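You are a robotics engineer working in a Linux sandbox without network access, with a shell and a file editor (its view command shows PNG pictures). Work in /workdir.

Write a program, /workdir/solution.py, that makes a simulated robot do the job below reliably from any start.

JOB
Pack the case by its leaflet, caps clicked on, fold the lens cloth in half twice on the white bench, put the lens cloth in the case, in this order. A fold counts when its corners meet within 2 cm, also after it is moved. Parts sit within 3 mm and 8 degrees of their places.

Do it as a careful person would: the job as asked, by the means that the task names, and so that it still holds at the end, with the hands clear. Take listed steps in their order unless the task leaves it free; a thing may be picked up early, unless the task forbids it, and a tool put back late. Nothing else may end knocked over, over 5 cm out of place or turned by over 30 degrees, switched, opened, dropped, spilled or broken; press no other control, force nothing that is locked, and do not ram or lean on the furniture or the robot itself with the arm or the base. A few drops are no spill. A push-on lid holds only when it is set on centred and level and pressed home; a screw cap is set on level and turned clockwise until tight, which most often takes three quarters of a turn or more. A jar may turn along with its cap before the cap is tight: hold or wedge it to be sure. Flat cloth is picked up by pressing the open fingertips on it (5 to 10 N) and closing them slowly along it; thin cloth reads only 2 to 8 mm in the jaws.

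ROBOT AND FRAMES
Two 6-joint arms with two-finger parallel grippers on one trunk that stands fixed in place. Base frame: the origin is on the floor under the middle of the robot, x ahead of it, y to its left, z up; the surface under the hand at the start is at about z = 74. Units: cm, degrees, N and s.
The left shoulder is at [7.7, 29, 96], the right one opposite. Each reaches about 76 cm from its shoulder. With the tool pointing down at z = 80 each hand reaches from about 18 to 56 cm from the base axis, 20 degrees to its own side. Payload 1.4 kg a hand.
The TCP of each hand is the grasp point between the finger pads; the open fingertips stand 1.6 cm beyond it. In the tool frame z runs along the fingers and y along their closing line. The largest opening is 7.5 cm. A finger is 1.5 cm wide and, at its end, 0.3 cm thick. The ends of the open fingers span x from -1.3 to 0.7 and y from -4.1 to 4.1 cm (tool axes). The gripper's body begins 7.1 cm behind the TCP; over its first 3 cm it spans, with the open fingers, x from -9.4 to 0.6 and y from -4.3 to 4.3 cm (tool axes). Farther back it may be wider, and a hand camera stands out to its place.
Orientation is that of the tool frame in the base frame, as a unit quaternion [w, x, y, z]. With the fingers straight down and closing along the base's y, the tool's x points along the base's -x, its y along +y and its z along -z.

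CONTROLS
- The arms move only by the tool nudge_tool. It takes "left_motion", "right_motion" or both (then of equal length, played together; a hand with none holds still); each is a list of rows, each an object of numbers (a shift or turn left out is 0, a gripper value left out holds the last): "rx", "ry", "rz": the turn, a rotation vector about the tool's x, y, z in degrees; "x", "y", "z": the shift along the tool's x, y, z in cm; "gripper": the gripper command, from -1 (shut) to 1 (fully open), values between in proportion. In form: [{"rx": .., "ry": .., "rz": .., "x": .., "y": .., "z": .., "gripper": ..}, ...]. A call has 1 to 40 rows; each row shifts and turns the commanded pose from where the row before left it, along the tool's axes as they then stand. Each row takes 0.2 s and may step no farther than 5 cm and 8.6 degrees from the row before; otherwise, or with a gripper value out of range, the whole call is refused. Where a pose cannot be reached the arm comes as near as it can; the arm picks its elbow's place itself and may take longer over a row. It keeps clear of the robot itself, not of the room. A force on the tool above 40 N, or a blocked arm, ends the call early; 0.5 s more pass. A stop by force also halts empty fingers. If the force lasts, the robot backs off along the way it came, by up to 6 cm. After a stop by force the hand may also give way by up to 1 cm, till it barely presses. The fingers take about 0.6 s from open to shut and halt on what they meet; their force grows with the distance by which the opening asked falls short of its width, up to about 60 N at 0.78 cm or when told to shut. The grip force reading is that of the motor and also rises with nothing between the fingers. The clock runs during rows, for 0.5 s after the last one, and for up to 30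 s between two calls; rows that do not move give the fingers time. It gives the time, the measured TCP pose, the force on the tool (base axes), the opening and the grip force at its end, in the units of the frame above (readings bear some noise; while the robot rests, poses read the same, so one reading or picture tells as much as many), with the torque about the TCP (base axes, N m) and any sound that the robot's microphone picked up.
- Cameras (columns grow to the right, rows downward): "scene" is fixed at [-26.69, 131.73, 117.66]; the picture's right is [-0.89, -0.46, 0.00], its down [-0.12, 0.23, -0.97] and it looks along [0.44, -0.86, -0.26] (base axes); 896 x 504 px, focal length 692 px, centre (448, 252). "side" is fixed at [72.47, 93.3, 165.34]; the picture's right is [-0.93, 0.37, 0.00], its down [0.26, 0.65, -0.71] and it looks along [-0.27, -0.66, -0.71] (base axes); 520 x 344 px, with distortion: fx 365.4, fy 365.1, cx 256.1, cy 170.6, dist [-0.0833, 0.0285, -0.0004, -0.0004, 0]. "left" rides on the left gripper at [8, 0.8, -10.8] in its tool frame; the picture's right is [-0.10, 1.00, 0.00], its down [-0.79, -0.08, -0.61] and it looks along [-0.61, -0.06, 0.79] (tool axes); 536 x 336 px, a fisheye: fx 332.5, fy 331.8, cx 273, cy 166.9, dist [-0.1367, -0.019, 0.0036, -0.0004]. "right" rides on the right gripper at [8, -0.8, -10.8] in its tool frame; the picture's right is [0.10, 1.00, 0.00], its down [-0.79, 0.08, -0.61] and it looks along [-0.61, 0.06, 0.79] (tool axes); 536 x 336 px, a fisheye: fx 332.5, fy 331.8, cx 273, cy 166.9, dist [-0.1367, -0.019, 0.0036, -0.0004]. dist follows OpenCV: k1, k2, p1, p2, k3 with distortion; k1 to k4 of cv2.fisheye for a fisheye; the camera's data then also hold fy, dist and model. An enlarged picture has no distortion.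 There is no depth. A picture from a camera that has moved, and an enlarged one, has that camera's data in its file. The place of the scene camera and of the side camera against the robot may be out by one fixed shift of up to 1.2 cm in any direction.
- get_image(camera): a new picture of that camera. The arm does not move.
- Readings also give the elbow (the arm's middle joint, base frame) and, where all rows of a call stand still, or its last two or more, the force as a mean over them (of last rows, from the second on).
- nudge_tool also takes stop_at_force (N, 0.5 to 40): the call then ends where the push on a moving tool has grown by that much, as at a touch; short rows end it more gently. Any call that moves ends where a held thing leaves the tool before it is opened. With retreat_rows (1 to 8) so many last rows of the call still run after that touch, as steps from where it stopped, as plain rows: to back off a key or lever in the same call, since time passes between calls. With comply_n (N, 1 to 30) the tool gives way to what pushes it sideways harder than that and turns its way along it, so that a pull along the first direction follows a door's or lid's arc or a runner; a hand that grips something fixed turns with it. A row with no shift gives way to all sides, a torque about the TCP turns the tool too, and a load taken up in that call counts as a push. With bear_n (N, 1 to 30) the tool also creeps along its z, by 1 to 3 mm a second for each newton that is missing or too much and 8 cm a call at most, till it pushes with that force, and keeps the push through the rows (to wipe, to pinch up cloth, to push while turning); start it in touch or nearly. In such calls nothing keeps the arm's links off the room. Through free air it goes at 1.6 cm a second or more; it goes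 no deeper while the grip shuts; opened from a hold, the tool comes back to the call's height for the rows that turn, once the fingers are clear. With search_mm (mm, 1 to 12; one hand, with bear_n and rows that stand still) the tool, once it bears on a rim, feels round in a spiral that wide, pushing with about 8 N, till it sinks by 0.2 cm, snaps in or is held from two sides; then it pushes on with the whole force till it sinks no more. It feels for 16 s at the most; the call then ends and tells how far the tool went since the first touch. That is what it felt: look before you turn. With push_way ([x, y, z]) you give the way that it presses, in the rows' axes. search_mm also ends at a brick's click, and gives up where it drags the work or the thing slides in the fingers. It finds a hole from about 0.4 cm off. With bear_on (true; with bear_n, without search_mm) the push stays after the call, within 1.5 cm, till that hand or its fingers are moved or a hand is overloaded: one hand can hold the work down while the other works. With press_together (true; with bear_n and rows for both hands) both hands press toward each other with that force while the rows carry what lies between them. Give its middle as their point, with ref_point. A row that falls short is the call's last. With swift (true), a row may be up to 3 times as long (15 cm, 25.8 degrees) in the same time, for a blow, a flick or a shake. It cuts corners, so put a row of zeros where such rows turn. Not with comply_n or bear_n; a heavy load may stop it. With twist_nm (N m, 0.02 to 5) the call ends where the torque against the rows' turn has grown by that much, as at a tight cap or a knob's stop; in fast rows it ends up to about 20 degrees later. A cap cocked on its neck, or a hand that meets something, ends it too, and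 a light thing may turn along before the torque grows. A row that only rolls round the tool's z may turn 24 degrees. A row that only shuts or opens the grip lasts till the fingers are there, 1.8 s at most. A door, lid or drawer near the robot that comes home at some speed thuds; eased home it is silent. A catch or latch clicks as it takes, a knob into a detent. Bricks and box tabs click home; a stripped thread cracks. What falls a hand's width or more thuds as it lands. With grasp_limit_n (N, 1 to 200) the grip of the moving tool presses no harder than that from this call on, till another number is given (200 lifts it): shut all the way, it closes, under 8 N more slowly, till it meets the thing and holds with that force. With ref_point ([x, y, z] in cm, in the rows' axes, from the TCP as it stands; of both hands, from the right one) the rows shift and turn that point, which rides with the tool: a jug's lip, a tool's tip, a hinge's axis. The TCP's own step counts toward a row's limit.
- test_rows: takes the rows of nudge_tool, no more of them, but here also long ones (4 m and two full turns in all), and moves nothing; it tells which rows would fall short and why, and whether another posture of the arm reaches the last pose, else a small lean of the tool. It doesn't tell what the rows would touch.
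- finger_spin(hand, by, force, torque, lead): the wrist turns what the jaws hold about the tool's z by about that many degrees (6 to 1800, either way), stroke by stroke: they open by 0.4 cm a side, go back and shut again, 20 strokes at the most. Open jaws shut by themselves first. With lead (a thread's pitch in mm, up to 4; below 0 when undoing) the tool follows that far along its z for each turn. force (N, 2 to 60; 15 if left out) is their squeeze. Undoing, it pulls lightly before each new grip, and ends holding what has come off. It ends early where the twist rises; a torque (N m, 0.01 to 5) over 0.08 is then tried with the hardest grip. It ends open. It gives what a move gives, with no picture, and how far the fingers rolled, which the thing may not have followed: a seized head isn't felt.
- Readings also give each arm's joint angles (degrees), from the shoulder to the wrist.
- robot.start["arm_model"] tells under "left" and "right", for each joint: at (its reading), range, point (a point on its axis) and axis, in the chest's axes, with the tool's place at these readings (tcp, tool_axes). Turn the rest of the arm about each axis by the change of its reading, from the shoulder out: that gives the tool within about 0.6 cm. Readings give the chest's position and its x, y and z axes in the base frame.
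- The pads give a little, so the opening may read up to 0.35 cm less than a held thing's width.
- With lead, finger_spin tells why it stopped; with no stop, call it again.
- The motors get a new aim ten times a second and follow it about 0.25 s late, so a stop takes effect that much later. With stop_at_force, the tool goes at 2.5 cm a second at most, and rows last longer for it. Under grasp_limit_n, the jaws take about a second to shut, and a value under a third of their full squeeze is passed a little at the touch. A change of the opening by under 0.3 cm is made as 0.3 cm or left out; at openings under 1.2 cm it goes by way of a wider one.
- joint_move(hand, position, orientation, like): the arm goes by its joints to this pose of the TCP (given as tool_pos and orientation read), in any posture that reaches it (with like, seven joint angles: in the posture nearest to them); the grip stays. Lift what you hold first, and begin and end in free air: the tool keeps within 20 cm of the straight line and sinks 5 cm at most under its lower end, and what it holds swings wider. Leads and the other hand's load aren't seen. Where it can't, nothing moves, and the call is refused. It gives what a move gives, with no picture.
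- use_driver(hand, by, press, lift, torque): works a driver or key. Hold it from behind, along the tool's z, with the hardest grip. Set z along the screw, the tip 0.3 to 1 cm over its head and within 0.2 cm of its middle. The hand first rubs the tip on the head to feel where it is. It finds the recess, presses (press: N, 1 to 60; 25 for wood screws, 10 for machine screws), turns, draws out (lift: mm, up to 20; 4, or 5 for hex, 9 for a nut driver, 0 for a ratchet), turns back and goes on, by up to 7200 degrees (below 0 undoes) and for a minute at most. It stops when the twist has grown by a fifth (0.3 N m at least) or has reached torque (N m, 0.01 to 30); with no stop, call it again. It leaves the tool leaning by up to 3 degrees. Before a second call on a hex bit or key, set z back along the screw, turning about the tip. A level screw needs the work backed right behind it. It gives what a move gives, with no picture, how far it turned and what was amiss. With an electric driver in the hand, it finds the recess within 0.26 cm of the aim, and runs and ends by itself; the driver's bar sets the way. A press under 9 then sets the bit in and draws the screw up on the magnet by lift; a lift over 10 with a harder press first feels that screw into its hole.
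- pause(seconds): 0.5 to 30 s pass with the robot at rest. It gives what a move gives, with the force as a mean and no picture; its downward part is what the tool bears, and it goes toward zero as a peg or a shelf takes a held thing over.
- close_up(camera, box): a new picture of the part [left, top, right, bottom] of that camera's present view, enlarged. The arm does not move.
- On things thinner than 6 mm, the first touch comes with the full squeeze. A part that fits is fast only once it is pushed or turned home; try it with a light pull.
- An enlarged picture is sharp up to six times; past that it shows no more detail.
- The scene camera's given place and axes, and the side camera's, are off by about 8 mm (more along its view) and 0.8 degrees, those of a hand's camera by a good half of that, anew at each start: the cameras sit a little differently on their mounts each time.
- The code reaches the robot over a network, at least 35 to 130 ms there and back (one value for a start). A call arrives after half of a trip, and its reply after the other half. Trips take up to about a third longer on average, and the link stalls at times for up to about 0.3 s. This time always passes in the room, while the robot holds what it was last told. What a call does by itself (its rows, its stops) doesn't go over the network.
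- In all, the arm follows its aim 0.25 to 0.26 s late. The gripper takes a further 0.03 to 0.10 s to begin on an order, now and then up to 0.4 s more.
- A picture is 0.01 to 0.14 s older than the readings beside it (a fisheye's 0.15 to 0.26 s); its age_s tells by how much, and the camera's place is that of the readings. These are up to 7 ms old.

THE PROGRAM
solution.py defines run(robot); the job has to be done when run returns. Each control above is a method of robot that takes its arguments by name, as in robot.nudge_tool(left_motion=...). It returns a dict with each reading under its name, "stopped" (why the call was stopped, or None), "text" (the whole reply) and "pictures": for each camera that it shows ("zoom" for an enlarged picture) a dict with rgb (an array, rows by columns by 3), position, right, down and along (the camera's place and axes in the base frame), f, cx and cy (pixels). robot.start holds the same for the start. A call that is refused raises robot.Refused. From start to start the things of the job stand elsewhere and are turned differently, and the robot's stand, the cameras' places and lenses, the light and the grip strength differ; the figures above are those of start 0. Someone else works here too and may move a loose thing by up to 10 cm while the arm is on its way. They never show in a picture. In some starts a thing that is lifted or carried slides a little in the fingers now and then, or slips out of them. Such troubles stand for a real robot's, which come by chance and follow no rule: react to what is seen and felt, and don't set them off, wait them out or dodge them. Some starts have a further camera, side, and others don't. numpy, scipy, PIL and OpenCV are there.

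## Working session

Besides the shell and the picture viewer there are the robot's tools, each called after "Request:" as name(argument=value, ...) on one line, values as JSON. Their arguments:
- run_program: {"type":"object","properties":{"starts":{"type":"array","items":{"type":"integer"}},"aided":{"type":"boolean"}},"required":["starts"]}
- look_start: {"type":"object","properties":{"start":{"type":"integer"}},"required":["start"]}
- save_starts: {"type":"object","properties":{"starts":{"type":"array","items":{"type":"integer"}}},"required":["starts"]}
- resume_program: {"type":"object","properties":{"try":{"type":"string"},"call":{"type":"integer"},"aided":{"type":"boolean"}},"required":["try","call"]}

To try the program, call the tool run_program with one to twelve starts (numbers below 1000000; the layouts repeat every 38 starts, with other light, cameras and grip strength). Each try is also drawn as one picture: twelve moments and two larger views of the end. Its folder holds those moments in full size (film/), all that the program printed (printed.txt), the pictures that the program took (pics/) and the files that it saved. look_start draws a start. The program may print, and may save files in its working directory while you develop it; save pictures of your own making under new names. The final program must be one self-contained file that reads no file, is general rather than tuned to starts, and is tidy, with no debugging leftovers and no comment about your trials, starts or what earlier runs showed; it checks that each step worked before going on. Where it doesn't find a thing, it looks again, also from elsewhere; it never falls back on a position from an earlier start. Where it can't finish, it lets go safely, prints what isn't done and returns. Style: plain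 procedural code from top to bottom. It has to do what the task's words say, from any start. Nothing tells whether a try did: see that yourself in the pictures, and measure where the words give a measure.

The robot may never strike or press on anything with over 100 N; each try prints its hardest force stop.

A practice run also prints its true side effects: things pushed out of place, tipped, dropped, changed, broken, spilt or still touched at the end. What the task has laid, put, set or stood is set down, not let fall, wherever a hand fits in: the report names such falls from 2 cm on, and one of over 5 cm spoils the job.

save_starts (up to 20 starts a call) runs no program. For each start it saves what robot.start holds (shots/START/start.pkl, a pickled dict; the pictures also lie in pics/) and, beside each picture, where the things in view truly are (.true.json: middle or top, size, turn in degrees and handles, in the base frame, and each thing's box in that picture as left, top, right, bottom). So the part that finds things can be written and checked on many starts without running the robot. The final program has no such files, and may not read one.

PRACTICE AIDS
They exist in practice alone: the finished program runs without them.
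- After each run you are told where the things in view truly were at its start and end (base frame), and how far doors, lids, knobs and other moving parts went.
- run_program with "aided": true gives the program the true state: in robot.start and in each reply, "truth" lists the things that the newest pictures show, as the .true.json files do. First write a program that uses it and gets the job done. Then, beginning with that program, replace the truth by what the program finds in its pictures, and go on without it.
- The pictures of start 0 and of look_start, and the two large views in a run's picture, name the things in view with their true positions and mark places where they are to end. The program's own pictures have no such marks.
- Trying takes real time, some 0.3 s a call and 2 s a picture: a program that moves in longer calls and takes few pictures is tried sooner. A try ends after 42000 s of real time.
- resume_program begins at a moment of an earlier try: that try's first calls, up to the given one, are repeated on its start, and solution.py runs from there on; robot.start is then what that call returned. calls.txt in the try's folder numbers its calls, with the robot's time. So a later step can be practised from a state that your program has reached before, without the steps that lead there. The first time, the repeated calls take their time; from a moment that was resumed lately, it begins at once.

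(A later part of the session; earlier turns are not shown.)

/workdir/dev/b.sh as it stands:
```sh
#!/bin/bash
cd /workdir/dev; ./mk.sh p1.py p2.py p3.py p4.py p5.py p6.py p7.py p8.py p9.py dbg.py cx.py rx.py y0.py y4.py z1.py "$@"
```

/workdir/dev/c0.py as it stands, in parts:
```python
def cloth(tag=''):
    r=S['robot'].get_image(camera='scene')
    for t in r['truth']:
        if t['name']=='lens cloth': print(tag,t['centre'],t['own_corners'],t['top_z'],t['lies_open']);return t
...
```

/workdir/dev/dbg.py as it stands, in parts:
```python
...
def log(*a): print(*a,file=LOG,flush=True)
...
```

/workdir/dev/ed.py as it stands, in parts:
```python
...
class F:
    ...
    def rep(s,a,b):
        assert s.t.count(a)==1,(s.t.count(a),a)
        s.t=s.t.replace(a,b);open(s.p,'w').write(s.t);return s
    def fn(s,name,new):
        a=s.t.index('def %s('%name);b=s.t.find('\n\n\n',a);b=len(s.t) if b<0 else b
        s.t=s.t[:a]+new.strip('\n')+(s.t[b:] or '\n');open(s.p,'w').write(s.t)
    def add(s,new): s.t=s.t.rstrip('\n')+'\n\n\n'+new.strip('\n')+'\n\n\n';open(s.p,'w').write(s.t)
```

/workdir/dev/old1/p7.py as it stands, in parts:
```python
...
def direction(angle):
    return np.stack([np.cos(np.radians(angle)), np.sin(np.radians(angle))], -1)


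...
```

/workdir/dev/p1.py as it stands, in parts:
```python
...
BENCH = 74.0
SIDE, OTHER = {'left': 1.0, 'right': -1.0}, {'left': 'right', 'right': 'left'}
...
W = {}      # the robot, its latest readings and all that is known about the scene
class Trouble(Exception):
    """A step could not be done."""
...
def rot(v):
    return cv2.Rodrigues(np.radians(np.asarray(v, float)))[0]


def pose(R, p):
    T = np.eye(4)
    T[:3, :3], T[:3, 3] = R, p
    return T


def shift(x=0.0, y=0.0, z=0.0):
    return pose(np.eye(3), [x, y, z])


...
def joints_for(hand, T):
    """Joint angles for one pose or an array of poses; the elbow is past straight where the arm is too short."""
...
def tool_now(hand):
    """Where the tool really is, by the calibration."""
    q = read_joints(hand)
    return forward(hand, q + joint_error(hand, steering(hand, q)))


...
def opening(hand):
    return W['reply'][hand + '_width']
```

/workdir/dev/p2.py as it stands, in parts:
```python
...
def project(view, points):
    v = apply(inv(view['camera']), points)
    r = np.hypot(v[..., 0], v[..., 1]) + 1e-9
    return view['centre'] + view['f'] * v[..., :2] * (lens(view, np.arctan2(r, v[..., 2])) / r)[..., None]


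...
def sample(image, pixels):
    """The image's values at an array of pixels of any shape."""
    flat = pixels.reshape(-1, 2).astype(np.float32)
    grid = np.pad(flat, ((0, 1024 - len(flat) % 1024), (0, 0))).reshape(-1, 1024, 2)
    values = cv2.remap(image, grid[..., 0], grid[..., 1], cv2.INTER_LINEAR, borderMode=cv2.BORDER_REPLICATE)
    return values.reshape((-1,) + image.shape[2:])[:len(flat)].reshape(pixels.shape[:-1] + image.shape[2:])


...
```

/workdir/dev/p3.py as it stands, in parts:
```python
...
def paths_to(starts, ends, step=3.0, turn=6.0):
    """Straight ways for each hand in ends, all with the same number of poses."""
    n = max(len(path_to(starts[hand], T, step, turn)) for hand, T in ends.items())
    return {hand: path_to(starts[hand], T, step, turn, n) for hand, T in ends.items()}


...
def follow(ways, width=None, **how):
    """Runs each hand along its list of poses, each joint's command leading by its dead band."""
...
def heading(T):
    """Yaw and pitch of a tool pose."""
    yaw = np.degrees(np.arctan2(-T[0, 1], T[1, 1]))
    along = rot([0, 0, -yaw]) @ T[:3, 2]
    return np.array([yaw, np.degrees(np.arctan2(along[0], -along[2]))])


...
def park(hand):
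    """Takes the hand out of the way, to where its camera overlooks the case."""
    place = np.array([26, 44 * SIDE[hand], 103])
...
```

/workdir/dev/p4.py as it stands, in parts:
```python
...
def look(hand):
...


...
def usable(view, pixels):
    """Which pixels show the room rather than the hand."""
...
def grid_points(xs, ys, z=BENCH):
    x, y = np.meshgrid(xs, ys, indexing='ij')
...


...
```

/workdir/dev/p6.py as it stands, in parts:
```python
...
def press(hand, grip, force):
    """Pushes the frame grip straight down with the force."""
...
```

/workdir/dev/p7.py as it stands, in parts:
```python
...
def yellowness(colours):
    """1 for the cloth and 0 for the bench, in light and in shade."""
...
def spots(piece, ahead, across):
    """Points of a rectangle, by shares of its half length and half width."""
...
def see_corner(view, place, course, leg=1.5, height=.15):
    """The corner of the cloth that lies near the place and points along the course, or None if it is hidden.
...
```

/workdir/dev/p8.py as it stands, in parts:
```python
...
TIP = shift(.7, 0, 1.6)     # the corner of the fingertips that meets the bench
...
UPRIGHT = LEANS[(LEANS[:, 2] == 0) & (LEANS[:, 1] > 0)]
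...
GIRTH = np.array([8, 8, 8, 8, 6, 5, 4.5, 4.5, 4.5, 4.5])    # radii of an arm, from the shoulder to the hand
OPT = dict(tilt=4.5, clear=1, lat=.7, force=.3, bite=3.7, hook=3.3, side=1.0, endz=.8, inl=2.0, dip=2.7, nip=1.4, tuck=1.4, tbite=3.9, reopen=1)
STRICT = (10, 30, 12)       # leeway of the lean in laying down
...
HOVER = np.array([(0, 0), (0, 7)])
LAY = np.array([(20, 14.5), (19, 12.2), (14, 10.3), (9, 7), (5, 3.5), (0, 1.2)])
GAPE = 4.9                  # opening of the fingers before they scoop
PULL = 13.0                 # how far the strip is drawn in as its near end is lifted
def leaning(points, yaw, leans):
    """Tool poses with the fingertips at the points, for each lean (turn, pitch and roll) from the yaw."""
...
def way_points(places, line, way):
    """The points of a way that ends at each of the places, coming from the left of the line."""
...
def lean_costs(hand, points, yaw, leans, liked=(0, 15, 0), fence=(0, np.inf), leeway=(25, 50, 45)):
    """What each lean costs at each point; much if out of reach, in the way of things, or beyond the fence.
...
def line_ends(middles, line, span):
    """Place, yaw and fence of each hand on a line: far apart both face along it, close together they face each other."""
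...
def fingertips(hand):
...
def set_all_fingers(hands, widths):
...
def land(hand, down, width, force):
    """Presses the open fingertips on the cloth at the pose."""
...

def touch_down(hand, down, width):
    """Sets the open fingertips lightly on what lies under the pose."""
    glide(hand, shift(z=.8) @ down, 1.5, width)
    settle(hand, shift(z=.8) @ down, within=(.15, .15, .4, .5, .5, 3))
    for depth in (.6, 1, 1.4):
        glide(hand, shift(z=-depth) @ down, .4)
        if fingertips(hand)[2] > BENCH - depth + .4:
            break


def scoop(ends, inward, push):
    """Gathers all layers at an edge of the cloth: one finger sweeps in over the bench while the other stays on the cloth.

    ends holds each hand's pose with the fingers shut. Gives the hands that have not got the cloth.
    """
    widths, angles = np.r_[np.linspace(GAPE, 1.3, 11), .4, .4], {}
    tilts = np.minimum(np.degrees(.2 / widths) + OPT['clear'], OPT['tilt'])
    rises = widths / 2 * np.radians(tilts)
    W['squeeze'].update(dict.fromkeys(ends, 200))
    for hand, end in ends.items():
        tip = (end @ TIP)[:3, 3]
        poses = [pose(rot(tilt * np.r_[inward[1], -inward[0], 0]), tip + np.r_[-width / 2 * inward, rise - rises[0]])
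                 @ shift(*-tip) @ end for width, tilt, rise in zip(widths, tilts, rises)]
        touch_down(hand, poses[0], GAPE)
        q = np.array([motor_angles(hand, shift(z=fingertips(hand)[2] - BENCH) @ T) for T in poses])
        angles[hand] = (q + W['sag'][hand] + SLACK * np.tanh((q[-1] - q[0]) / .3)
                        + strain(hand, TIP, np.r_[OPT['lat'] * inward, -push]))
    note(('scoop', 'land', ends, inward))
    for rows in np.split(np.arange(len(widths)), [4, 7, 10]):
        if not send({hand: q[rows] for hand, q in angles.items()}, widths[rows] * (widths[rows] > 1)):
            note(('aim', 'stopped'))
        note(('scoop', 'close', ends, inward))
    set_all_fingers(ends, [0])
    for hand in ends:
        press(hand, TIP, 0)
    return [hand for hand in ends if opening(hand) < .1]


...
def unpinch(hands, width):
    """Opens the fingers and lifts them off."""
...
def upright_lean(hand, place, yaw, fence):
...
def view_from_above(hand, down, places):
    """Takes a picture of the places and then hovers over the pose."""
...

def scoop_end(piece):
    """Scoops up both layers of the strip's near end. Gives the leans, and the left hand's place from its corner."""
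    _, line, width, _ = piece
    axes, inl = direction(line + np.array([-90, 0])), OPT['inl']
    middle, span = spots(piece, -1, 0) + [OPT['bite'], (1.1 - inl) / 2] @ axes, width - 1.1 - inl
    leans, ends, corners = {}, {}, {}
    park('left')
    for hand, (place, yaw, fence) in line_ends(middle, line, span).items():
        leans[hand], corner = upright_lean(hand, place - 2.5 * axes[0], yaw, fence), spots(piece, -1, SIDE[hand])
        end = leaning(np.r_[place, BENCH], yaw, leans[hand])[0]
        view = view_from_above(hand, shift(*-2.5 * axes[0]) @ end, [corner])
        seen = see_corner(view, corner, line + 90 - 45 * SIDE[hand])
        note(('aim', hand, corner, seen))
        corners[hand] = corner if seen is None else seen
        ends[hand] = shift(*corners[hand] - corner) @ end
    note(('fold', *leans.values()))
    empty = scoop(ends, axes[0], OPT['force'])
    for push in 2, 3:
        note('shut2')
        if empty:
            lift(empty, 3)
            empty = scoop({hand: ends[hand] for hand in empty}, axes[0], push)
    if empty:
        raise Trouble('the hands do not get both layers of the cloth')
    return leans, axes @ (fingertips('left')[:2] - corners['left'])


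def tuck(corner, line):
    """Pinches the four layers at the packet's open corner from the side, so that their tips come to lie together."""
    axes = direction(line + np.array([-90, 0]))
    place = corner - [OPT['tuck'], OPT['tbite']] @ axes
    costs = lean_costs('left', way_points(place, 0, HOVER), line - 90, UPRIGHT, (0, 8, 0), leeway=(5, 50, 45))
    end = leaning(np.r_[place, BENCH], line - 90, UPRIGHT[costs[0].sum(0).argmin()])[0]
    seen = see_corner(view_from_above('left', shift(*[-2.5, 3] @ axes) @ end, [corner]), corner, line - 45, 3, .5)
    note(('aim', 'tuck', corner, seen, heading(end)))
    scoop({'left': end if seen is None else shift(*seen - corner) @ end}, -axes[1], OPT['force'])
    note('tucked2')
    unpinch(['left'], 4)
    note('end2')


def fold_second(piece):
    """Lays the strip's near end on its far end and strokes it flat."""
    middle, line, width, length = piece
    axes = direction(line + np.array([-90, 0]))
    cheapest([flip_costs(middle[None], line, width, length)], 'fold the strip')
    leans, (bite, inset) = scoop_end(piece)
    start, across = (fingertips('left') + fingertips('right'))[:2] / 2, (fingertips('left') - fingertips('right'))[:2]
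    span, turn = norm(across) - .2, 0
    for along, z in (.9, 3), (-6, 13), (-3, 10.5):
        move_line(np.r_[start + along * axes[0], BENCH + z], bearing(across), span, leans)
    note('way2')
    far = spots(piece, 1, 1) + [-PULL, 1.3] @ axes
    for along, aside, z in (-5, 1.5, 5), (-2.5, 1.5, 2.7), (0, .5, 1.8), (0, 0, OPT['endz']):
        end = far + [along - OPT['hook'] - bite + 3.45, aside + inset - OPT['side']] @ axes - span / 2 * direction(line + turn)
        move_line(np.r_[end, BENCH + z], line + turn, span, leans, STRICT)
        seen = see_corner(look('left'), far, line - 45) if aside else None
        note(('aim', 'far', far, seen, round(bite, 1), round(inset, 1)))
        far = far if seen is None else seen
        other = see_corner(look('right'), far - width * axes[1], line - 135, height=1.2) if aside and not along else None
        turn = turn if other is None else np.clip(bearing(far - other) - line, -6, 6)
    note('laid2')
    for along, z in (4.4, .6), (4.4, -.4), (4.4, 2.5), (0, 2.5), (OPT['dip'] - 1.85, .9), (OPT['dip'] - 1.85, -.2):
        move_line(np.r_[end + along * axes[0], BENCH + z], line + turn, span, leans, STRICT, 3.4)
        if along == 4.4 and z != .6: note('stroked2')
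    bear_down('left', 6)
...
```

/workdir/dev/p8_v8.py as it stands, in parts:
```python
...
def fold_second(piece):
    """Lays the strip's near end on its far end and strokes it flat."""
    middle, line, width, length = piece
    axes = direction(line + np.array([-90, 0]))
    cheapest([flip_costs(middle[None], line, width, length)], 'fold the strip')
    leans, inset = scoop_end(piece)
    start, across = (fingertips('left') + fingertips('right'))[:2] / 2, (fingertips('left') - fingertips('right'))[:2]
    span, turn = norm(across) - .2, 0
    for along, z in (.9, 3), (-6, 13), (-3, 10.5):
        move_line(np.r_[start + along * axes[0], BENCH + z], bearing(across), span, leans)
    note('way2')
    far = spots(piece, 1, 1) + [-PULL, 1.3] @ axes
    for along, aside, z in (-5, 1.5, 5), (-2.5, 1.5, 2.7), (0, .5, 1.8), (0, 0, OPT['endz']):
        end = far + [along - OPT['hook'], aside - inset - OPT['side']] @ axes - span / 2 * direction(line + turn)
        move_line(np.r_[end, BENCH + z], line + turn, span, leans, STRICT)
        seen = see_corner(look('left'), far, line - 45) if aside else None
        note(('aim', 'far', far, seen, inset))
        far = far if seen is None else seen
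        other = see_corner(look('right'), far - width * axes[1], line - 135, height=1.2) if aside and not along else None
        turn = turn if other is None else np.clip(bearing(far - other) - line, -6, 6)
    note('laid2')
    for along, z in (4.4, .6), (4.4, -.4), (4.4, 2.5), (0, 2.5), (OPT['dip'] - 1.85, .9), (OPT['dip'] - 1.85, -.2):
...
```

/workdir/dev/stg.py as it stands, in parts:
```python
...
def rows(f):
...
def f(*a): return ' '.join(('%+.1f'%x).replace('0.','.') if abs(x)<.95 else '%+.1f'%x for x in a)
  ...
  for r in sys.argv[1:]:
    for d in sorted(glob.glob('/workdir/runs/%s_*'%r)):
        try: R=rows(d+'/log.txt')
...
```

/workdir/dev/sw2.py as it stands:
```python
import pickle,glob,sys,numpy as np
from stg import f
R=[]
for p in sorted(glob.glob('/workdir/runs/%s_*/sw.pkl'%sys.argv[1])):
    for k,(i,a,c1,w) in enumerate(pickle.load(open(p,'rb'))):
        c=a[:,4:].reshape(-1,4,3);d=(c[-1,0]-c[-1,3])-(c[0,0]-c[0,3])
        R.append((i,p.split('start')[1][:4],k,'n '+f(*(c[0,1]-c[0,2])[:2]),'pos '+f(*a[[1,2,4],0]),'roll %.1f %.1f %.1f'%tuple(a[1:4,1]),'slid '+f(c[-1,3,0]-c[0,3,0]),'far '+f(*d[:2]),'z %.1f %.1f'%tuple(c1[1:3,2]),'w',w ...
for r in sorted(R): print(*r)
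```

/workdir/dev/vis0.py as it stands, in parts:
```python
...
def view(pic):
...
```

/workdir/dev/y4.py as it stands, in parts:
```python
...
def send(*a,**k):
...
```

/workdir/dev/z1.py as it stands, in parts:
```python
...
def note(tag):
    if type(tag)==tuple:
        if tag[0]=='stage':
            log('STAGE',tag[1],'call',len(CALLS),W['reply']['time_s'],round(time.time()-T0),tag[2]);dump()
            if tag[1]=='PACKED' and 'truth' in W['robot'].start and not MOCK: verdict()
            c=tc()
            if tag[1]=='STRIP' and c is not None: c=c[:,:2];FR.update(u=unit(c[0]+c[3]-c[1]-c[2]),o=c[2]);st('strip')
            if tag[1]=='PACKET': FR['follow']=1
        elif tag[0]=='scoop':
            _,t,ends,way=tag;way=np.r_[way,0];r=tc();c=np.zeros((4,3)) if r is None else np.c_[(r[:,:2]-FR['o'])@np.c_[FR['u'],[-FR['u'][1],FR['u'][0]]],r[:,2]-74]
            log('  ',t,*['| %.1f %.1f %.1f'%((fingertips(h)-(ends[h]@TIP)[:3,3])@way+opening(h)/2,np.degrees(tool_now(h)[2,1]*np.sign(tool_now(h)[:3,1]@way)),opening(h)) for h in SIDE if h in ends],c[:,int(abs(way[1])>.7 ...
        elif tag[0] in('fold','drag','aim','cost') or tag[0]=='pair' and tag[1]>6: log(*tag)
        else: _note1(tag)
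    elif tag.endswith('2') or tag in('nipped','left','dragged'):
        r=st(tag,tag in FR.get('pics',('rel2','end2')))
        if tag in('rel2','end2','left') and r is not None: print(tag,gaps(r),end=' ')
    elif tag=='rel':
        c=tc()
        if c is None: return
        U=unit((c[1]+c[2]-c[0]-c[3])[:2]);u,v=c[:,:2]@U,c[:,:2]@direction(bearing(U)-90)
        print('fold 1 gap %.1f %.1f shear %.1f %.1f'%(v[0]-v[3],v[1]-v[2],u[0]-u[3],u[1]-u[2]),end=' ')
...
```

Request:
run_program(starts=[1030,1031,1034,1037,1049,1056], aided=true)

```text
start 1030: the program ran to its end; ended at 905 s after 632 calls; force stops 4, the hardest at 45 N; side effects: ck cloth is still touched; picture: runs/090_start1030/film.png
truly, at the start (base frame, cm): polish tin middle [31.2, -34.3, 75.6], turned -82.0 degrees; eye loupe middle [37.9, -22.4, 75.8], turned -93.0 degrees; lens brush middle [37.7, -28.2, 77.8], turned 51.0 degrees; dust blower middle [34.0, -43.2, 78.6], turned 106.0 degrees; swab tube middle [38.0, -8.8, 77.5], turned -84.0 degrees; lens cleaner middle [29.7, -26.4, 78.1], turned -116.0 degrees; cleaner cap middle [36.3, -3.0, 75.3], turned 171.0 degrees; swab cap middle [28.4, -4.0, 74.7], turned -64.0 degrees; polish cap middle [29.4, -19.3, 74.6], turned -78.0 degrees; lens cloth middle [47.6, 25.7, 74.0], its own corners [[33.2, 40.5, 74.1], [32.8, 12.4, 74.1], [61.1, 11.4, 74.1], [61.6, 39.5, 74.1]], 100% lying open; white bench top [59.0, -1.5, 74.0], turned -90.0 degrees; case top [53.0, -25.9, 74.5], turned -90.0 degrees; blue case middle [53.0, -19.5, 75.2], turned -90.0 degrees
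truly, at the end (base frame, cm): polish tin middle [31.2, -34.3, 75.6], turned -82.0 degrees; eye loupe middle [37.9, -22.4, 75.8], turned -93.0 degrees; lens brush middle [37.7, -28.2, 77.8], turned 51.0 degrees; dust blower middle [34.0, -43.2, 78.6], turned 106.0 degrees; swab tube middle [38.0, -8.8, 77.5], turned -84.0 degrees; lens cleaner middle [29.7, -26.4, 78.1], turned -116.0 degrees; cleaner cap middle [36.3, -3.0, 75.3], turned 171.0 degrees; swab cap middle [28.4, -4.0, 74.7], turned -64.0 degrees; polish cap middle [29.4, -19.3, 74.6], turned -78.0 degrees; lens cloth middle [28.5, 15.8, 74.0], its own corners [[28.3, 30.5, 74.1], [24.3, 7.6, 70.1], [25.5, 8.6, 68.8], [35.0, 28.6, 74.1]], 40% lying open; white bench top [59.0, -1.5, 74.0], turned -90.0 degrees; case top [53.0, -25.9, 74.5], turned -90.0 degrees; blue case middle [53.0, -19.5, 75.2], turned -90.0 degrees
fold 1 gap 0.4 -0.0 shear -0.8 -0.8 Not done: folding the cloth, putting the cloth in the case, as the robot refused a move: it found no way there; nothing moved.

start 1031: the program ran to its end; ended at 950 s after 542 calls; force stops 7, the hardest at 50 N; side effects: none; picture: runs/090_start1031/film.png
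truly, at the start (base frame, cm): polish tin middle [38.4, -30.8, 75.6], turned 38.0 degrees; eye loupe middle [37.1, -14.2, 75.8], turned -1.0 degrees; lens brush middle [30.1, -13.9, 77.8], turned -83.0 degrees; dust blower middle [44.8, -44.4, 78.6], turned 178.0 degrees; swab tube middle [28.4, -23.6, 77.5], turned 72.0 degrees; lens cleaner middle [37.7, -4.5, 78.1], turned 145.0 degrees; cleaner cap middle [31.8, 7.7, 75.3], turned 27.0 degrees; swab cap middle [33.0, 2.2, 74.7], turned 22.0 degrees; polish cap middle [36.9, -22.5, 74.6], turned -29.0 degrees; lens cloth middle [47.9, 27.9, 74.0], its own corners [[32.5, 41.6, 74.1], [34.2, 13.5, 74.1], [62.5, 14.7, 74.1], [60.8, 42.8, 74.1]], 100% lying open; white bench top [59.0, 3.5, 74.0], turned -90.0 degrees; case top [53.0, -20.9, 74.5], turned -90.0 degrees; blue case middle [53.0, -14.5, 75.2], turned -90.0 degrees
truly, at the end (base frame, cm): polish tin middle [38.4, -30.8, 75.6], turned 38.0 degrees; eye loupe middle [37.1, -14.2, 75.8], turned -1.0 degrees; lens brush middle [30.1, -13.9, 77.8], turned -83.0 degrees; dust blower middle [44.8, -44.4, 78.6], turned 178.0 degrees; swab tube middle [28.4, -23.6, 77.5], turned 72.0 degrees; lens cleaner middle [37.7, -4.5, 78.1], turned 145.0 degrees; cleaner cap middle [31.8, 7.7, 75.3], turned 27.0 degrees; swab cap middle [33.0, 2.2, 74.7], turned 22.0 degrees; polish cap middle [36.9, -22.5, 74.6], turned -29.0 degrees; lens cloth middle [39.7, 21.8, 74.7], its own corners [[30.4, 35.3, 74.1], [34.0, 16.1, 74.1], [31.3, 18.6, 74.1], [54.9, 29.9, 74.2]], 49% lying open; white bench top [59.0, 3.5, 74.0], turned -90.0 degrees; case top [53.0, -20.9, 74.5], turned -90.0 degrees
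fold 1 gap 0.0 0.0 shear -0.7 -0.7 Not done: folding the cloth, putting the cloth in the case, as the cloth does not get folded.

start 1034: the program ran to its end; ended at 528 s after 311 calls; force stops 0; side effects: ck cloth is still touched; picture: runs/090_start1034/film.png
truly, at the start (base frame, cm): polish tin middle [41.2, -10.8, 75.6], turned -3.0 degrees; eye loupe middle [34.8, -17.7, 75.8], turned 104.0 degrees; lens brush middle [42.3, -1.6, 77.8], turned 65.0 degrees; dust blower middle [47.3, -39.2, 78.6], turned 63.0 degrees; swab tube middle [33.3, -25.2, 77.5], turned -130.0 degrees; lens cleaner middle [42.4, -24.7, 78.1], turned -38.0 degrees; cleaner cap middle [41.7, 9.1, 75.3], turned -91.0 degrees; swab cap middle [32.6, 3.0, 74.7], turned 162.0 degrees; polish cap middle [43.9, -18.2, 74.6], turned 85.0 degrees; lens cloth middle [54.9, 33.3, 74.0], its own corners [[37.9, 45.0, 74.1], [43.0, 17.3, 74.1], [71.0, 22.0, 74.1], [65.9, 49.7, 74.1]], 100% lying open; white bench top [64.0, 8.5, 74.0], turned -90.0 degrees; case top [58.0, -15.9, 74.5], turned -90.0 degrees; blue case middle [58.0, -9.5, 75.2], turned -90.0 degrees
truly, at the end (base frame, cm): polish tin middle [41.2, -10.8, 75.6], turned -3.0 degrees; eye loupe middle [34.8, -17.7, 75.8], turned 104.0 degrees; lens brush middle [42.3, -1.6, 77.8], turned 65.0 degrees; dust blower middle [47.3, -39.2, 78.6], turned 63.0 degrees; swab tube middle [33.3, -25.2, 77.5], turned -130.0 degrees; lens cleaner middle [42.4, -24.7, 78.1], turned -38.0 degrees; cleaner cap middle [41.7, 9.1, 75.3], turned -91.0 degrees; swab cap middle [32.6, 3.0, 74.7], turned 162.0 degrees; polish cap middle [43.9, -18.2, 74.6], turned 85.0 degrees; lens cloth middle [32.1, 24.9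, 73.6], its own corners [[26.9, 22.6, 60.7], [33.7, 23.3, 74.5], [36.0, 30.2, 74.1], [30.6, 37.5, 74.2]], 30% lying open; white bench top [64.0, 8.5, 74.0], turned -90.0 degrees; case top [58.0, -15.9, 74.5], turned -90.0 degrees; blue case middle [58.0, -9.5, 75.2], turned -90.0 degrees
fold 1 gap 0.9 0.1 shear -0.4 -0.4

start 1037: the program ran to its end; ended at 512 s after 320 calls; force stops 0; side effects: none; picture: runs/090_start1037/film.png
truly, at the start (base frame, cm): polish tin middle [38.0, -22.0, 75.6], turned -149.0 degrees; eye loupe middle [39.4, -46.9, 75.8], turned -65.0 degrees; lens brush middle [28.4, -19.5, 77.8], turned 173.0 degrees; dust blower middle [30.0, -39.6, 78.6], turned -156.0 degrees; swab tube middle [38.0, -32.6, 77.5], turned -173.0 degrees; lens cleaner middle [34.2, -14.1, 78.1], turned 105.0 degrees; cleaner cap middle [33.0, -5.1, 75.3], turned 153.0 degrees; swab cap middle [38.8, -6.2, 74.7], turned -56.0 degrees; polish cap middle [29.2, -28.3, 74.6], turned 79.0 degrees; lens cloth middle [51.2, 20.3, 74.0], its own corners [[39.4, 37.3, 74.1], [34.4, 9.7, 74.1], [62.2, 4.1, 74.1], [67.3, 31.7, 74.1]], 100% lying open; white bench top [59.0, -6.5, 74.0], turned -90.0 degrees; case top [53.0, -30.9, 74.5], turned -90.0 degrees; blue case middle [53.0, -24.5, 75.2], turned -90.0 degrees
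truly, at the end (base frame, cm): polish tin middle [38.0, -22.0, 75.6], turned -149.0 degrees; eye loupe middle [39.4, -46.9, 75.8], turned -65.0 degrees; lens brush middle [28.4, -19.5, 77.8], turned 173.0 degrees; dust blower middle [30.0, -39.6, 78.6], turned -156.0 degrees; swab tube middle [38.0, -32.6, 77.5], turned -173.0 degrees; lens cleaner middle [34.2, -14.1, 78.1], turned 105.0 degrees; cleaner cap middle [33.0, -5.1, 75.3], turned 153.0 degrees; swab cap middle [38.8, -6.2, 74.7], turned -56.0 degrees; polish cap middle [29.2, -28.3, 74.6], turned 79.0 degrees; lens cloth middle [42.1, 11.1, 74.4], its own corners [[42.5, 27.8, 74.1], [27.1, 5.7, 74.7], [30.4, 7.7, 74.1], [54.8, 21.1, 74.1]], 58% lying open; white bench top [59.0, -6.5, 74.0], turned -90.0 degrees; case top [53.0, -30.9, 74.5], turned -90.0 degrees; blue case middle [53.0, -24.5, 75.2], turned -90.0 degrees
fold 1 gap 0.9 2.5 shear -1.8 -1.8 Not done: folding the cloth, putting the cloth in the case, as the cloth does not get folded.

start 1049: the program ran to its end; ended at 497 s after 304 calls; force stops 0; side effects: ck cloth is still touched; picture: runs/090_start1049/film.png
truly, at the start (base frame, cm): polish tin middle [35.1, -39.2, 75.6], turned 99.0 degrees; eye loupe middle [44.4, -17.0, 75.8], turned 0.0 degrees; lens brush middle [43.0, -9.6, 77.8], turned -24.0 degrees; dust blower middle [37.4, -20.7, 78.6], turned -95.0 degrees; swab tube middle [32.8, -27.6, 77.5], turned -59.0 degrees; lens cleaner middle [43.8, -31.3, 78.1], turned 73.0 degrees; cleaner cap middle [41.1, 3.3, 75.3], turned -56.0 degrees; swab cap middle [33.9, 7.1, 74.7], turned -25.0 degrees; polish cap middle [33.4, -12.1, 74.6], turned 20.0 degrees; lens cloth middle [51.1,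 27.5, 74.0], its own corners [[40.8, 45.5, 74.1], [33.4, 18.4, 74.1], [60.6, 10.4, 74.1], [68.1, 37.5, 74.1]], 100% lying open; white bench top [64.0, 3.5, 74.0], turned -90.0 degrees; case top [58.0, -20.9, 74.5], turned -90.0 degrees; blue case middle [58.0, -14.5, 75.2], turned -90.0 degrees
truly, at the end (base frame, cm): polish tin middle [35.1, -39.2, 75.6], turned 99.0 degrees; eye loupe middle [44.4, -17.0, 75.8], turned 0.0 degrees; lens brush middle [43.0, -9.6, 77.8], turned -24.0 degrees; dust blower middle [37.4, -20.7, 78.6], turned -95.0 degrees; swab tube middle [32.8, -27.6, 77.5], turned -59.0 degrees; lens cleaner middle [43.8, -31.3, 78.1], turned 73.0 degrees; cleaner cap middle [41.1, 3.3, 75.3], turned -56.0 degrees; swab cap middle [33.9, 7.1, 74.7], turned -25.0 degrees; polish cap middle [33.4, -12.1, 74.6], turned 20.0 degrees; lens cloth middle [37.7, 22.3, 74.8], its own corners [[31.4, 37.3, 74.1], [31.4, 21.7, 74.2], [31.9, 23.4, 74.1], [53.4, 26.1, 74.3]], 43% lying open; white bench top [64.0, 3.5, 74.0], turned -90.0 degrees; case top [58.0, -20.9, 74.5], turned -90.0 degrees; blue case middle [58.0, -14.5, 75.2], turned -90.0 degrees
fold 1 gap 0.2 0.1 shear -0.8 -0.7

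start 1056: the program ran to its end; ended at 1252 s after 947 calls; force stops 0; side effects: none; picture: runs/090_start1056/film.png
truly, at the start (base frame, cm): polish tin middle [40.2, -47.1, 75.6], turned -83.0 degrees; eye loupe middle [38.0, -30.1, 75.8], turned 155.0 degrees; lens brush middle [36.6, -22.4, 77.8], turned -58.0 degrees; dust blower middle [31.2, -43.0, 78.6], turned -77.0 degrees; swab tube middle [24.5, -21.0, 77.5], turned 141.0 degrees; lens cleaner middle [35.8, -13.5, 78.1], turned 143.0 degrees; cleaner cap middle [41.7, -3.5, 75.3], turned -29.0 degrees; swab cap middle [30.8, -3.3, 74.7], turned 1.0 degrees; polish cap middle [30.8, -22.9, 74.6], turned -96.0 degrees; lens cloth middle [46.5, 15.8, 74.0], its own corners [[27.8, 24.5, 74.1], [37.6, -1.7, 74.1], [64.3, 7.4, 74.1], [54.6, 33.8, 74.1]], 100% lying open; white bench top [59.0, -6.5, 74.0], turned -90.0 degrees; case top [53.0, -30.9, 74.5], turned -90.0 degrees; blue case middle [53.0, -24.5, 75.2], turned -90.0 degrees
truly, at the end (base frame, cm): polish tin middle [40.2, -47.1, 75.6], turned -83.0 degrees; eye loupe middle [38.0, -30.1, 75.8], turned 155.0 degrees; lens brush middle [36.6, -22.4, 77.8], turned -58.0 degrees; dust blower middle [31.2, -43.0, 78.6], turned -77.0 degrees; swab tube middle [24.5, -21.0, 77.5], turned 141.0 degrees; lens cleaner middle [35.8, -13.6, 78.1], turned 143.0 degrees; cleaner cap middle [41.8, -3.3, 75.3], turned -29.0 degrees; swab cap middle [30.5, -3.8, 74.7], turned 9.0 degrees; polish cap middle [30.8, -22.9, 74.6], turned -96.0 degrees; lens cloth middle [34.5, 7.4, 74.5], its own corners [[30.6, 21.9, 74.1], [25.3, -2.2, 74.1], [24.3, -0.9, 74.1], [39.9, 21.8, 74.1]], 47% lying open; white bench top [59.0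, -6.5, 74.0], turned -90.0 degrees; case top [53.0, -30.9, 74.5], turned -90.0 degrees; blue case middle [53.0, -24.5, 75.2], turned -90.0 degrees
fold 1 gap -0.8 -0.3 shear -0.6 -0.8
```

```bash
cd /workdir/dev; python3 sw2.py 090; grep -h "^right" ../runs/090*/log.txt | tr '\n' ' '
```

```text
right 0.32 right 0.0 right 0.21 right 0.18 right 0.23 right 0.02 right 0.24 right 0.0 right 0.0 right 0.0 right 0.0 right 0.0 right 0.0 right 0.0 right 0.38 right 0.22 right 0.33 right 0.23 right 0.0 right 0.0 Traceback (most recent call last):
  File "/workdir/dev/sw2.py", line 7, in <module>
    R.append((i,p.split('start')[1][:4],k,'n '+f(*(c[0,1]-c[0,2])[:2]),'pos '+f(*a[[1,2,4],0]),'roll %.1f %.1f %.1f'%tuple(a[1:4,1]),'slid '+f(c[-1,3,0]-c[0,3,0]),'far '+f(*d[:2]),'z %.1f %.1f'%tuple(c1[1:3,2]),'w',w,'OK' if min(c1[1:3,2])>2.5 and norm(d[:2])<.8 else '--'))
                                                                                                                                                                                                                                                        ^^^^
NameError: name 'norm' is not defined
```

```bash
cd /workdir/dev; sed -i 's/^from stg import f/from stg import f\nfrom numpy.linalg import norm/' sw2.py; python3 sw2.py 090 | sort -k2,2 -k3,3n | awk '$3<5'; grep -h -B1 -A3 "aim again" ../runs/090_start1037/log.txt | head -8 | ./sq; sed -n '/STAGE FLAT/,/STAGE STRIP/p' ../runs/090_start1037/log.txt | head -14 | ./sq
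```

```text
0 1030 0 n -1.4 -1.8 pos +12.5 +11.8 +10.6 roll -7.6 -7.7 -7.7 slid +.0 far +.0 +.0 z -3.6 -5.9 w 0.0 --
1 1030 1 n -1.4 -1.8 pos +12.4 +11.7 +10.6 roll -7.6 -7.7 -7.7 slid +.0 far +.0 +.0 z -3.6 -5.9 w 0.0 --
2 1030 2 n -1.4 -1.8 pos +12.5 +11.7 +10.7 roll -7.5 -7.5 -7.5 slid +.0 far +.0 +.0 z -3.6 -5.9 w 0.0 --
3 1030 3 n -1.4 -1.8 pos +12.4 +11.7 +10.6 roll -7.5 -7.5 -7.5 slid +.0 far +.0 +.0 z -3.6 -5.9 w 0.0 --
4 1030 4 n -1.4 -1.8 pos +12.4 +11.7 +10.7 roll -7.5 -7.5 -7.5 slid +.0 far +.0 +.0 z -3.6 -5.9 w 0.0 --
1 1031 0 n +3.1 -1.8 pos +1.7 +1.0 -.5 roll 8.0 7.5 6.9 slid +.0 far +.0 +.0 z 0.1 0.1 w 0.0 --
4 1034 0 n +.2 -.2 pos -.5 -.8 +.3 roll 4.1 4.4 5.6 slid -.0 far +.1 -.1 z 5.2 0.1 w 0.17 --
0 1034 1 n -.5 -.2 pos -.1 -.1 +.4 roll 3.6 3.8 5.1 slid -.0 far +.0 -.1 z 5.3 0.1 w 0.23 --
1 1034 2 n -.1 -1.6 pos -.0 -.4 +.2 roll 2.5 3.1 3.7 slid +.0 far -.2 +.2 z 5.0 0.1 w 0.17 --
2 1034 3 n -.9 -2.9 pos -.6 +.6 +.7 roll 2.3 4.6 5.1 slid +.0 far -.1 +.1 z 4.9 0.1 w 0.17 --
3 1034 4 n -1.1 -3.7 pos -.1 +.9 +1.7 roll 1.9 4.1 5.1 slid +.0 far -.0 +.1 z 0.1 0.1 w 0.09 --
2 1037 0 n +1.2 +3.7 pos -.8 -.8 +.4 roll 1.4 1.8 3.1 slid -.1 far -.5 +.5 z 5.8 0.1 w 0.2 --
3 1037 1 n -2.0 +2.1 pos -.2 +.1 +1.0 roll 1.2 2.4 2.8 slid +.0 far -.1 +.0 z 5.6 0.1 w 0.2 --
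4 1037 2 n -2.4 +.0 pos +1.2 +.9 -1.5 roll 8.0 8.1 8.5 slid +.0 far +.0 +.0 z 0.2 0.1 w 0.0 --
0 1037 3 n -1.7 +2.2 pos -1.2 -1.3 -.4 roll 1.3 1.8 2.9 slid +.0 far +.1 +.1 z 6.2 0.1 w 0.2 --
1 1037 4 n -3.9 -1.4 pos -1.5 -1.7 -2.4 roll -0.3 0.0 0.3 slid +.2 far +.8 +1.0 z 0.8 0.1 w 0.0 --
4 1049 0 n +.5 +.0 pos -.5 -.2 -.2 roll 4.2 5.7 6.6 slid +.3 far +.0 +.0 z 6.6 0.1 w 0.03 --
0 1049 1 n -.7 +.4 pos -.4 -.2 +.2 roll 3.1 3.8 4.4 slid +.0 far -.6 +.9 z 8.0 0.2 w 0.18 --
1 1049 2 n -2.6 -1.2 pos -.2 +.1 +.4 roll 2.2 3.5 4.3 slid +.0 far +.0 +.0 z 6.4 0.2 w 0.18 --
2 1049 3 n -1.7 -2.1 pos +.1 -.3 +.4 roll 2.9 2.9 4.4 slid -.1 far +.2 +.2 z 5.5 0.2 w 0.18 --
3 1049 4 n -2.1 -2.6 pos +.2 +1.0 +1.5 roll 2.2 3.6 4.2 slid +.0 far +.0 +.0 z 5.2 0.2 w 0.18 --
1 1056 0 n +.9 -1.4 pos +.4 +.1 -.1 roll 3.4 3.7 4.2 slid +.0 far +.0 +.0 z 0.1 0.1 w 0.0 --
2 1056 1 n +.9 -1.4 pos +.9 +1.0 +.9 roll 5.0 5.6 5.9 slid +.0 far +.0 +.0 z 0.1 0.1 w 0.0 --
3 1056 2 n +.9 -1.4 pos +1.7 +1.6 +1.6 roll 5.1 5.6 5.5 slid +.0 far +.0 +.0 z 0.1 0.1 w 0.0 --
4 1056 3 n +.9 -1.4 pos +.3 +.0 -.1 roll 5.3 6.2 7.1 slid +.0 far +.0 +.0 z 0.1 0.1 w 0.0 --
0 1056 4 n +.9 -1.4 pos +.5 +.3 +.4 roll 4.1 4.9 5.5 slid +.0 far +.0 +.0 z 0.1 0.1 w 0.0 --
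STAGE FLAT call 40 88.5 133 (array([51.36, 21.51]), 77.9432373046875, 27.708377838134766, 28.70293617248535)
cost lay down the folded cloth 1.7
cost look at the cloth .7
aim right [63.02 5.01] [34.74 11.19] -.4518105724239018
cost look at the cloth .5
aim left [67.68 31.89] [40.51 38.] .4099734446183784
fold [44.1 7.2] 10 [. 35. .] [. 15. .]
STAGE STRIP call 75 182.8 267 (array([43.55, 13.61]), 95.59933948516846, 14.67723560333252, 28.99584197998047)
```

```bash
cd /workdir/dev; python3 - <<'E'
from stg import *
for r in ('071','074','077','083'):
    for d in sorted(glob.glob('/workdir/runs/%s_*'%r)):
        R=rows(d+'/log.txt')
        if 'landed2' not in R or 'shut2' not in R: continue
        a,b=R['landed2'][0],R['shut2'][0]
        print(d[-12:].replace('_start',':'),'sh',f(a[0][1]-a[0][2],a[1][1]-a[1][2]),'tip',f(*a[6]),'mv',f(*(b[6]-a[6])),'du',f(*(b[0]-a[0])),'z %.1f %.1f'%tuple(b[2][1:3]),'w',b[4],b[5],'BAD' if (b[0]-a[0])[0]-(b[0]-a[0])[3]<-.9 else '',len(R['shut2']))
E
```

```text
071:195 sh -.2 +.3 tip +.8 -1.0 -.3 mv +1.8 -.1 +.1 du -.4 +3.1 +2.9 -.2 z 0.4 0.3 w 0.22 0.44  1
071:198 sh -.0 +.2 tip +1.0 -1.1 -.5 mv +2.0 -.2 +.1 du -.3 +2.9 +3.0 -.2 z 0.2 0.0 w 0.44 0.44  1
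071:201 sh +.1 +.1 tip +1.7 -.5 -.3 mv +1.7 -.2 +.1 du -.5 +2.4 +2.8 -.3 z 0.2 0.0 w 0.26 0.55  1
071:213 sh -.3 -.1 tip +.7 -2.2 -.4 mv +2.2 -.2 +.2 du -.2 +3.5 +3.3 -.1 z 0.4 0.8 w 0.22 0.3  1
071:220 sh -.2 -.4 tip +.7 -1.8 -.3 mv +1.6 -.3 +.1 du -.5 +2.8 +2.6 -.4 z 0.3 0.1 w 0.22 0.53  1
071:233 sh +.7 +.1 tip +.3 -.7 -.4 mv +2.0 -.3 +.2 du -.7 +2.3 +2.9 -.2 z 0.8 0.1 w 0.16 1.0  1
071:236 sh +.4 -.3 tip +1.1 -1.1 -.3 mv +1.9 +.0 +.0 du -.3 +2.7 +3.1 -.2 z 0.4 0.2 w 0.26 0.25  1
071:239 sh +.7 -.2 tip +1.0 -1.3 -.1 mv +1.8 +.0 +.0 du -.8 +2.4 +3.1 -.3 z 2.8 0.1 w 0.21 0.43  1
071:251 sh +.7 -.1 tip +.2 -1.8 -.5 mv +2.1 -.1 +.2 du -.5 +2.5 +3.2 -.1 z 1.1 0.1 w 0.25 0.49  1
071:258 sh +.6 -.3 tip +.9 -1.4 -.2 mv +1.9 -.2 +.1 du -.4 +2.6 +3.2 -.3 z 0.4 0.0 w 0.29 0.51  1
071:270 sh -.2 -.0 tip -.2 -1.0 -.1 mv +2.2 -.3 +.0 du -.2 +3.3 +3.1 -.2 z 0.6 0.1 w 0.21 0.24  1
071:308 sh +.1 -.1 tip +.4 -1.1 -.2 mv +2.1 -.3 +.1 du -.2 +3.2 +3.4 -.3 z 0.3 0.0 w 0.25 0.25  1
074:271 sh +.6 -.1 tip +.8 -.9 -.5 mv +2.1 -.2 +.1 du -.5 +2.5 +3.1 -.3 z 2.8 0.0 w 0.21 0.26  1
074:274 sh +.5 -.1 tip +1.3 -1.0 -.3 mv +2.0 +.0 +.0 du -.2 +2.7 +3.3 -.2 z 0.3 0.2 w 0.25 0.25  1
074:277 sh -.1 -.3 tip +.8 -1.2 -.1 mv +2.0 -.3 +.1 du -.2 +3.0 +3.0 -.3 z 0.5 0.0 w 0.27 0.26  1
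074:289 sh +.5 -.3 tip +.2 -2.1 -.5 mv +2.2 +.0 +.2 du -.2 +2.4 +3.1 -.3 z 1.5 0.1 w 0.9 0.27  2
074:296 sh +.5 -.2 tip +1.3 -1.5 -.3 mv +1.8 -.3 +.1 du -.3 +2.8 +3.2 -.3 z 0.6 0.2 w 0.53 0.26  1
074:309 sh +.7 +.2 tip +.7 -.7 -.4 mv +2.0 -.2 +.1 du -.4 +2.3 +3.1 -.2 z 2.8 0.1 w 0.21 0.26  1
074:312 sh +.8 +.3 tip +.9 -1.0 -.0 mv +2.0 +.2 +.0 du -.3 +2.6 +3.5 -.3 z 3.2 0.2 w 0.22 0.76  2
074:315 sh +.5 +.2 tip +1.3 -1.1 +.0 mv +1.9 -.3 +.1 du -.4 +2.7 +3.1 -.3 z 0.4 0.1 w 0.73 0.28  4
074:327 sh +.4 -.1 tip +.0 -2.1 -.5 mv +2.0 -.2 +.1 du -.4 +2.6 +3.0 -.3 z 0.3 0.1 w 0.24 0.22  2
074:334 sh +.7 -.3 tip +.9 -1.2 -.4 mv +1.9 -.3 +.1 du -.4 +2.4 +3.2 -.2 z 0.6 0.3 w 0.29 0.67  1
074:346 sh +.0 -.2 tip +.3 -1.0 -.2 mv +1.9 -.3 +.1 du -.2 +3.2 +3.3 -.2 z 0.4 0.0 w 0.25 0.25  1
074:384 sh +.3 -.0 tip +.5 -.8 -.3 mv +1.8 -.2 +.1 du -.3 +2.7 +3.0 -.3 z 0.3 0.1 w 0.46 0.46  1
077:347 sh +.5 -.6 tip +1.4 -.7 -.4 mv +2.2 -.2 +.1 du -.1 +3.2 +3.7 -.2 z 0.5 0.1 w 0.42 0.22  1
077:350 sh +1.5 +1.1 tip +1.5 -.0 -.3 mv +2.4 -.2 +.0 du -.3 +2.5 +4.0 -.2 z 1.7 0.1 w 0.16 1.0  2
077:353 sh +.8 +.1 tip +2.1 +.5 -.7 mv +1.9 +.0 +.1 du -.8 +2.4 +3.3 -.2 z 2.8 0.1 w 0.21 0.61  1
077:365 sh +.7 -.2 tip +.1 -2.1 -.4 mv +2.3 +.0 +.1 du -.2 +2.4 +3.2 -.1 z 1.3 0.1 w 0.93 0.26  2
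077:372 sh +.9 -.4 tip +1.3 -1.3 -.4 mv +2.1 +.0 +.1 du -.3 +2.9 +3.7 -.2 z 0.4 0.2 w 0.22 0.43  1
077:385 sh -.6 +.1 tip +.2 -.8 -.3 mv +2.4 +.0 +.0 du -.3 +3.5 +2.9 -.2 z 0.2 0.2 w 0.18 0.16  2
077:410 sh -3.3 -1.7 tip -2.4 +.5 -.5 mv +2.2 -.3 +.0 du -2.5 -.8 +.3 -3.4 z 0.1 0.2 w 0.16 0.36  4
077:422 sh +.6 -.1 tip +.5 -.9 -.2 mv +2.2 -.4 +.1 du -2.0 +3.1 +3.7 -.3 z 0.9 0.2 w 0.3 0.46 BAD 1
083:500 sh +.5 -.4 tip +1.1 -2.0 -.4 mv +2.0 -.1 +.1 du -.1 +2.8 +3.3 -.1 z 0.4 0.2 w 0.28 0.25  1
083:501 sh +.6 +.0 tip +1.5 -.8 -.2 mv +1.9 -.4 +.0 du -.4 +2.4 +3.2 -.2 z 1.6 0.2 w 0.75 0.23  2
083:502 sh +.8 +.2 tip +.7 -1.2 -.2 mv +2.1 -.1 +.0 du -.5 +2.3 +3.1 -.3 z 0.8 0.1 w 0.17 0.28  2
083:504 sh +.6 +.0 tip +1.3 -1.2 -.4 mv +1.8 -.1 +.1 du -.4 +2.4 +3.1 -.4 z 0.7 0.3 w 0.84 0.25  2
083:505 sh +.1 -1.0 tip +1.7 -.2 -.6 mv +2.4 -.2 +.1 du -.2 +2.9 +3.1 -.1 z 1.2 0.1 w 0.88 0.35  2
083:513 sh +.0 -.2 tip +1.1 -1.1 -.1 mv +1.8 -.1 +.1 du -2.7 +3.5 +3.4 -.5 z 1.0 0.1 w 0.21 0.45 BAD 1
083:520 sh +.3 -.2 tip +.5 -1.1 -.1 mv +2.4 +.1 +.1 du -.1 +2.9 +3.3 -.1 z 0.3 0.0 w 0.25 0.27  1
```

```bash
cd /workdir/dev; python3 - <<'E'
from ed import *
f=F('p8.py')
a=f.t.index('def touch_down');b=f.t.index('def scoop(');f.rep(f.t[a:b],'')
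f.fn('pinch','''
def pinch(hands, width, force, sweep=(0, 0)):
    """Closes the fingers along the cloth on which they press; gives the hands that have not got it.

    With a sweep the hands move that way meanwhile, so that the finger on that side stays where it is.
    """
    W['squeeze'].update(dict.fromkeys(hands, 200))
    widths = np.r_[np.arange(width, 1.25, -.35), 0, 0]
    steps = np.outer((width - np.maximum(widths, .6)) / 2 + OPT['lead'], sweep)
    if not send({hand: [joints_for(hand, shift(*step) @ W['command'][hand]) for step in steps] for hand in hands}, widths):
        for hand in hands:
            press(hand, TIP, force)
        set_all_fingers(hands, [0, 0])
    for hand in hands:
        press(hand, TIP, 0)
    return [hand for hand in hands if opening(hand) < .08]
''')
f.fn('scoop','''
def scoop(downs, inward):
    """Gathers all layers at an edge of the cloth: one finger sweeps in over the bench while the other stays on the cloth."""
    for hand, down in downs.items():
        tip = (down @ TIP)[:3, 3]
        land(hand, pose(rot(OPT['tilt'] * np.r_[inward[1], -inward[0], 0]), tip) @ shift(*-tip) @ down, GAPE, 6)
    note('landed2')
    return pinch(downs, GAPE, 6, inward)
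''')
f.rep("GAPE = 4.9 ","GAPE = 4.7 ")
a=f.t.index('OPT = dict');f.rep(f.t[a:f.t.index('\n',a)],"OPT = dict(tilt=4.5, lead=1.3, out=.9, hook=3.3, side=1.0, endz=.8, inl=2.0, dip=2.7, nip=1.4, tuck=1.4, reopen=1)")
f.fn('scoop_end','''
def scoop_end(piece):
    """Scoops up both layers of the strip's near end. Gives the leans, and how far from the side the left hand holds."""
    _, line, width, _ = piece
    axes, inl = direction(line + np.array([-90, 0])), OPT['inl']
    ends = line_ends(spots(piece, -1, 0) + [GAPE / 2 - OPT['out'], (1.1 - inl) / 2] @ axes, line, width - 1.1 - inl)
    leans, corners, empty = {hand: upright_lean(hand, *end) for hand, end in ends.items()}, {}, list(ends)
    park('left')
    for _ in range(4):
        downs = {}
        for hand in empty:
            corner, down = spots(piece, -1, SIDE[hand]), leaning(np.r_[ends[hand][0], BENCH], ends[hand][1], leans[hand])[0]
            seen = see_corner(view_from_above(hand, down, [corner]), corner, line + 90 - 45 * SIDE[hand])
            note(('aim', hand, corner, seen))
            corners[hand] = corner if seen is None else seen
            downs[hand] = shift(*corners[hand] - corner) @ down
        empty = scoop(downs, axes[0])
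        note('shut2')
        if not empty:
            inset, holds = (corners['left'] - fingertips('left')[:2]) @ axes[1], {hand: tool_now(hand) for hand in SIDE}
            glide_all({hand: shift(*.9 * axes[0], 4) @ T for hand, T in holds.items()})
            left_behind = cloth_share(look('left'), corners['left'] + [1.2, -1.5] @ axes, .8)
            note(('aim', 'behind', round(left_behind, 2)))
            note('lifted2')
            empty = [hand for hand in SIDE if opening(hand) < .08 or hand == 'left' and left_behind > .4]
            if not empty:
                return leans, inset
            glide_all({hand: shift(*-axes[0] * (hand in empty), .5) @ T for hand, T in holds.items()})
        unpinch(empty, 3)
    raise Trouble('the hands do not get both layers of the cloth')
''')
f.fn('lift','''
def glide_all(ends):
    follow(paths_to({hand: tool_now(hand) for hand in ends}, ends, 1))


def lift(hands, height):
    glide_all({hand: shift(z=height) @ tool_now(hand) for hand in hands})
''')
f.fn('tuck','''
def tuck(corner, line):
    """Pinches the four layers at the packet's open corner from the side, so that their tips come to lie together."""
    axes = direction(line + np.array([-90, 0]))
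    place = corner - [OPT['tuck'], GAPE / 2 - OPT['out']] @ axes
    costs = lean_costs('left', way_points(place, 0, HOVER), line - 90, UPRIGHT, (0, 8, 0), leeway=(5, 50, 45))
    down = leaning(np.r_[place, BENCH], line - 90, UPRIGHT[costs[0].sum(0).argmin()])[0]
    seen = see_corner(view_from_above('left', shift(*-2.5 * axes[0]) @ down, [corner]), corner, line - 45, 3, .5)
    note(('aim', 'tuck', corner, seen, heading(down)))
    scoop({'left': down if seen is None else shift(*seen - corner) @ down}, -axes[1])
    note('tucked2')
    unpinch(['left'], 4)
    note('end2')
''')
f.rep("leans, (bite, inset) = scoop_end(piece)","leans, inset = scoop_end(piece)")
f.rep("for along, z in (.9, 3), (-6, 13), (-3, 10.5):","for along, z in (-6.9, 13), (-3.9, 10.5):")
f.rep("[along - OPT['hook'] - bite + 3.45, aside + inset - OPT['side']]","[along - OPT['hook'], aside - inset - OPT['side']]")
f.rep("round(bite, 1), ","")
F('p7.py').add('''
def cloth_share(view, place, reach):
    """How much of the bench within reach of the place the view shows to be cloth."""
    pixels = project(view, grid_points(*(np.linspace(-reach, reach, 9) + place[:, None])))
    return (usable(view, pixels) & (yellowness(sample(view['image'], pixels)) > .5)).mean()
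''')
E
sed -n '/^def fold_second/,/^    note(.laid2/p' p8_v8.py | grep -n "end = "; grep -n "def grid_points" -A3 p*.py | head -5; sed -i "s/FR.get('pics',('rel2','end2'))/FR.get('pics',('rel2','end2'))/" z1.py; ./b.sh z4.py; timeout 500 python3 mock.py 23; tail -12 /tmp/mock/log.txt | ./sq
```

```text
14:        end = far + [along - OPT['hook'], aside - inset - OPT['side']] @ axes - span / 2 * direction(line + turn)
p4.py:32:def grid_points(xs, ys, z=BENCH):
p4.py-33-    x, y = np.meshgrid(xs, ys, indexing='ij')
p4.py-34-    return np.stack([x.ravel(), y.ravel(), np.full(x.size, z)], 1)
p4.py-35-
Not done: folding the cloth, putting the cloth in the case, as the cloth does not get folded.
MOCK 23 done 574 calls 1090 s sim 127 s real
aim behind 1.0
cost look at the cloth .7
aim left [35.34 25.39] None
aim behind 1.0
cost look at the cloth .7
aim left [35.34 25.39] None
aim behind 1.0
cost look at the cloth .7
aim left [35.34 25.39] None
aim behind 1.0
 TROUBLE Trouble: the hands do not get both layers of the cloth
 TROUBLE Trouble: the cloth does not get folded
```

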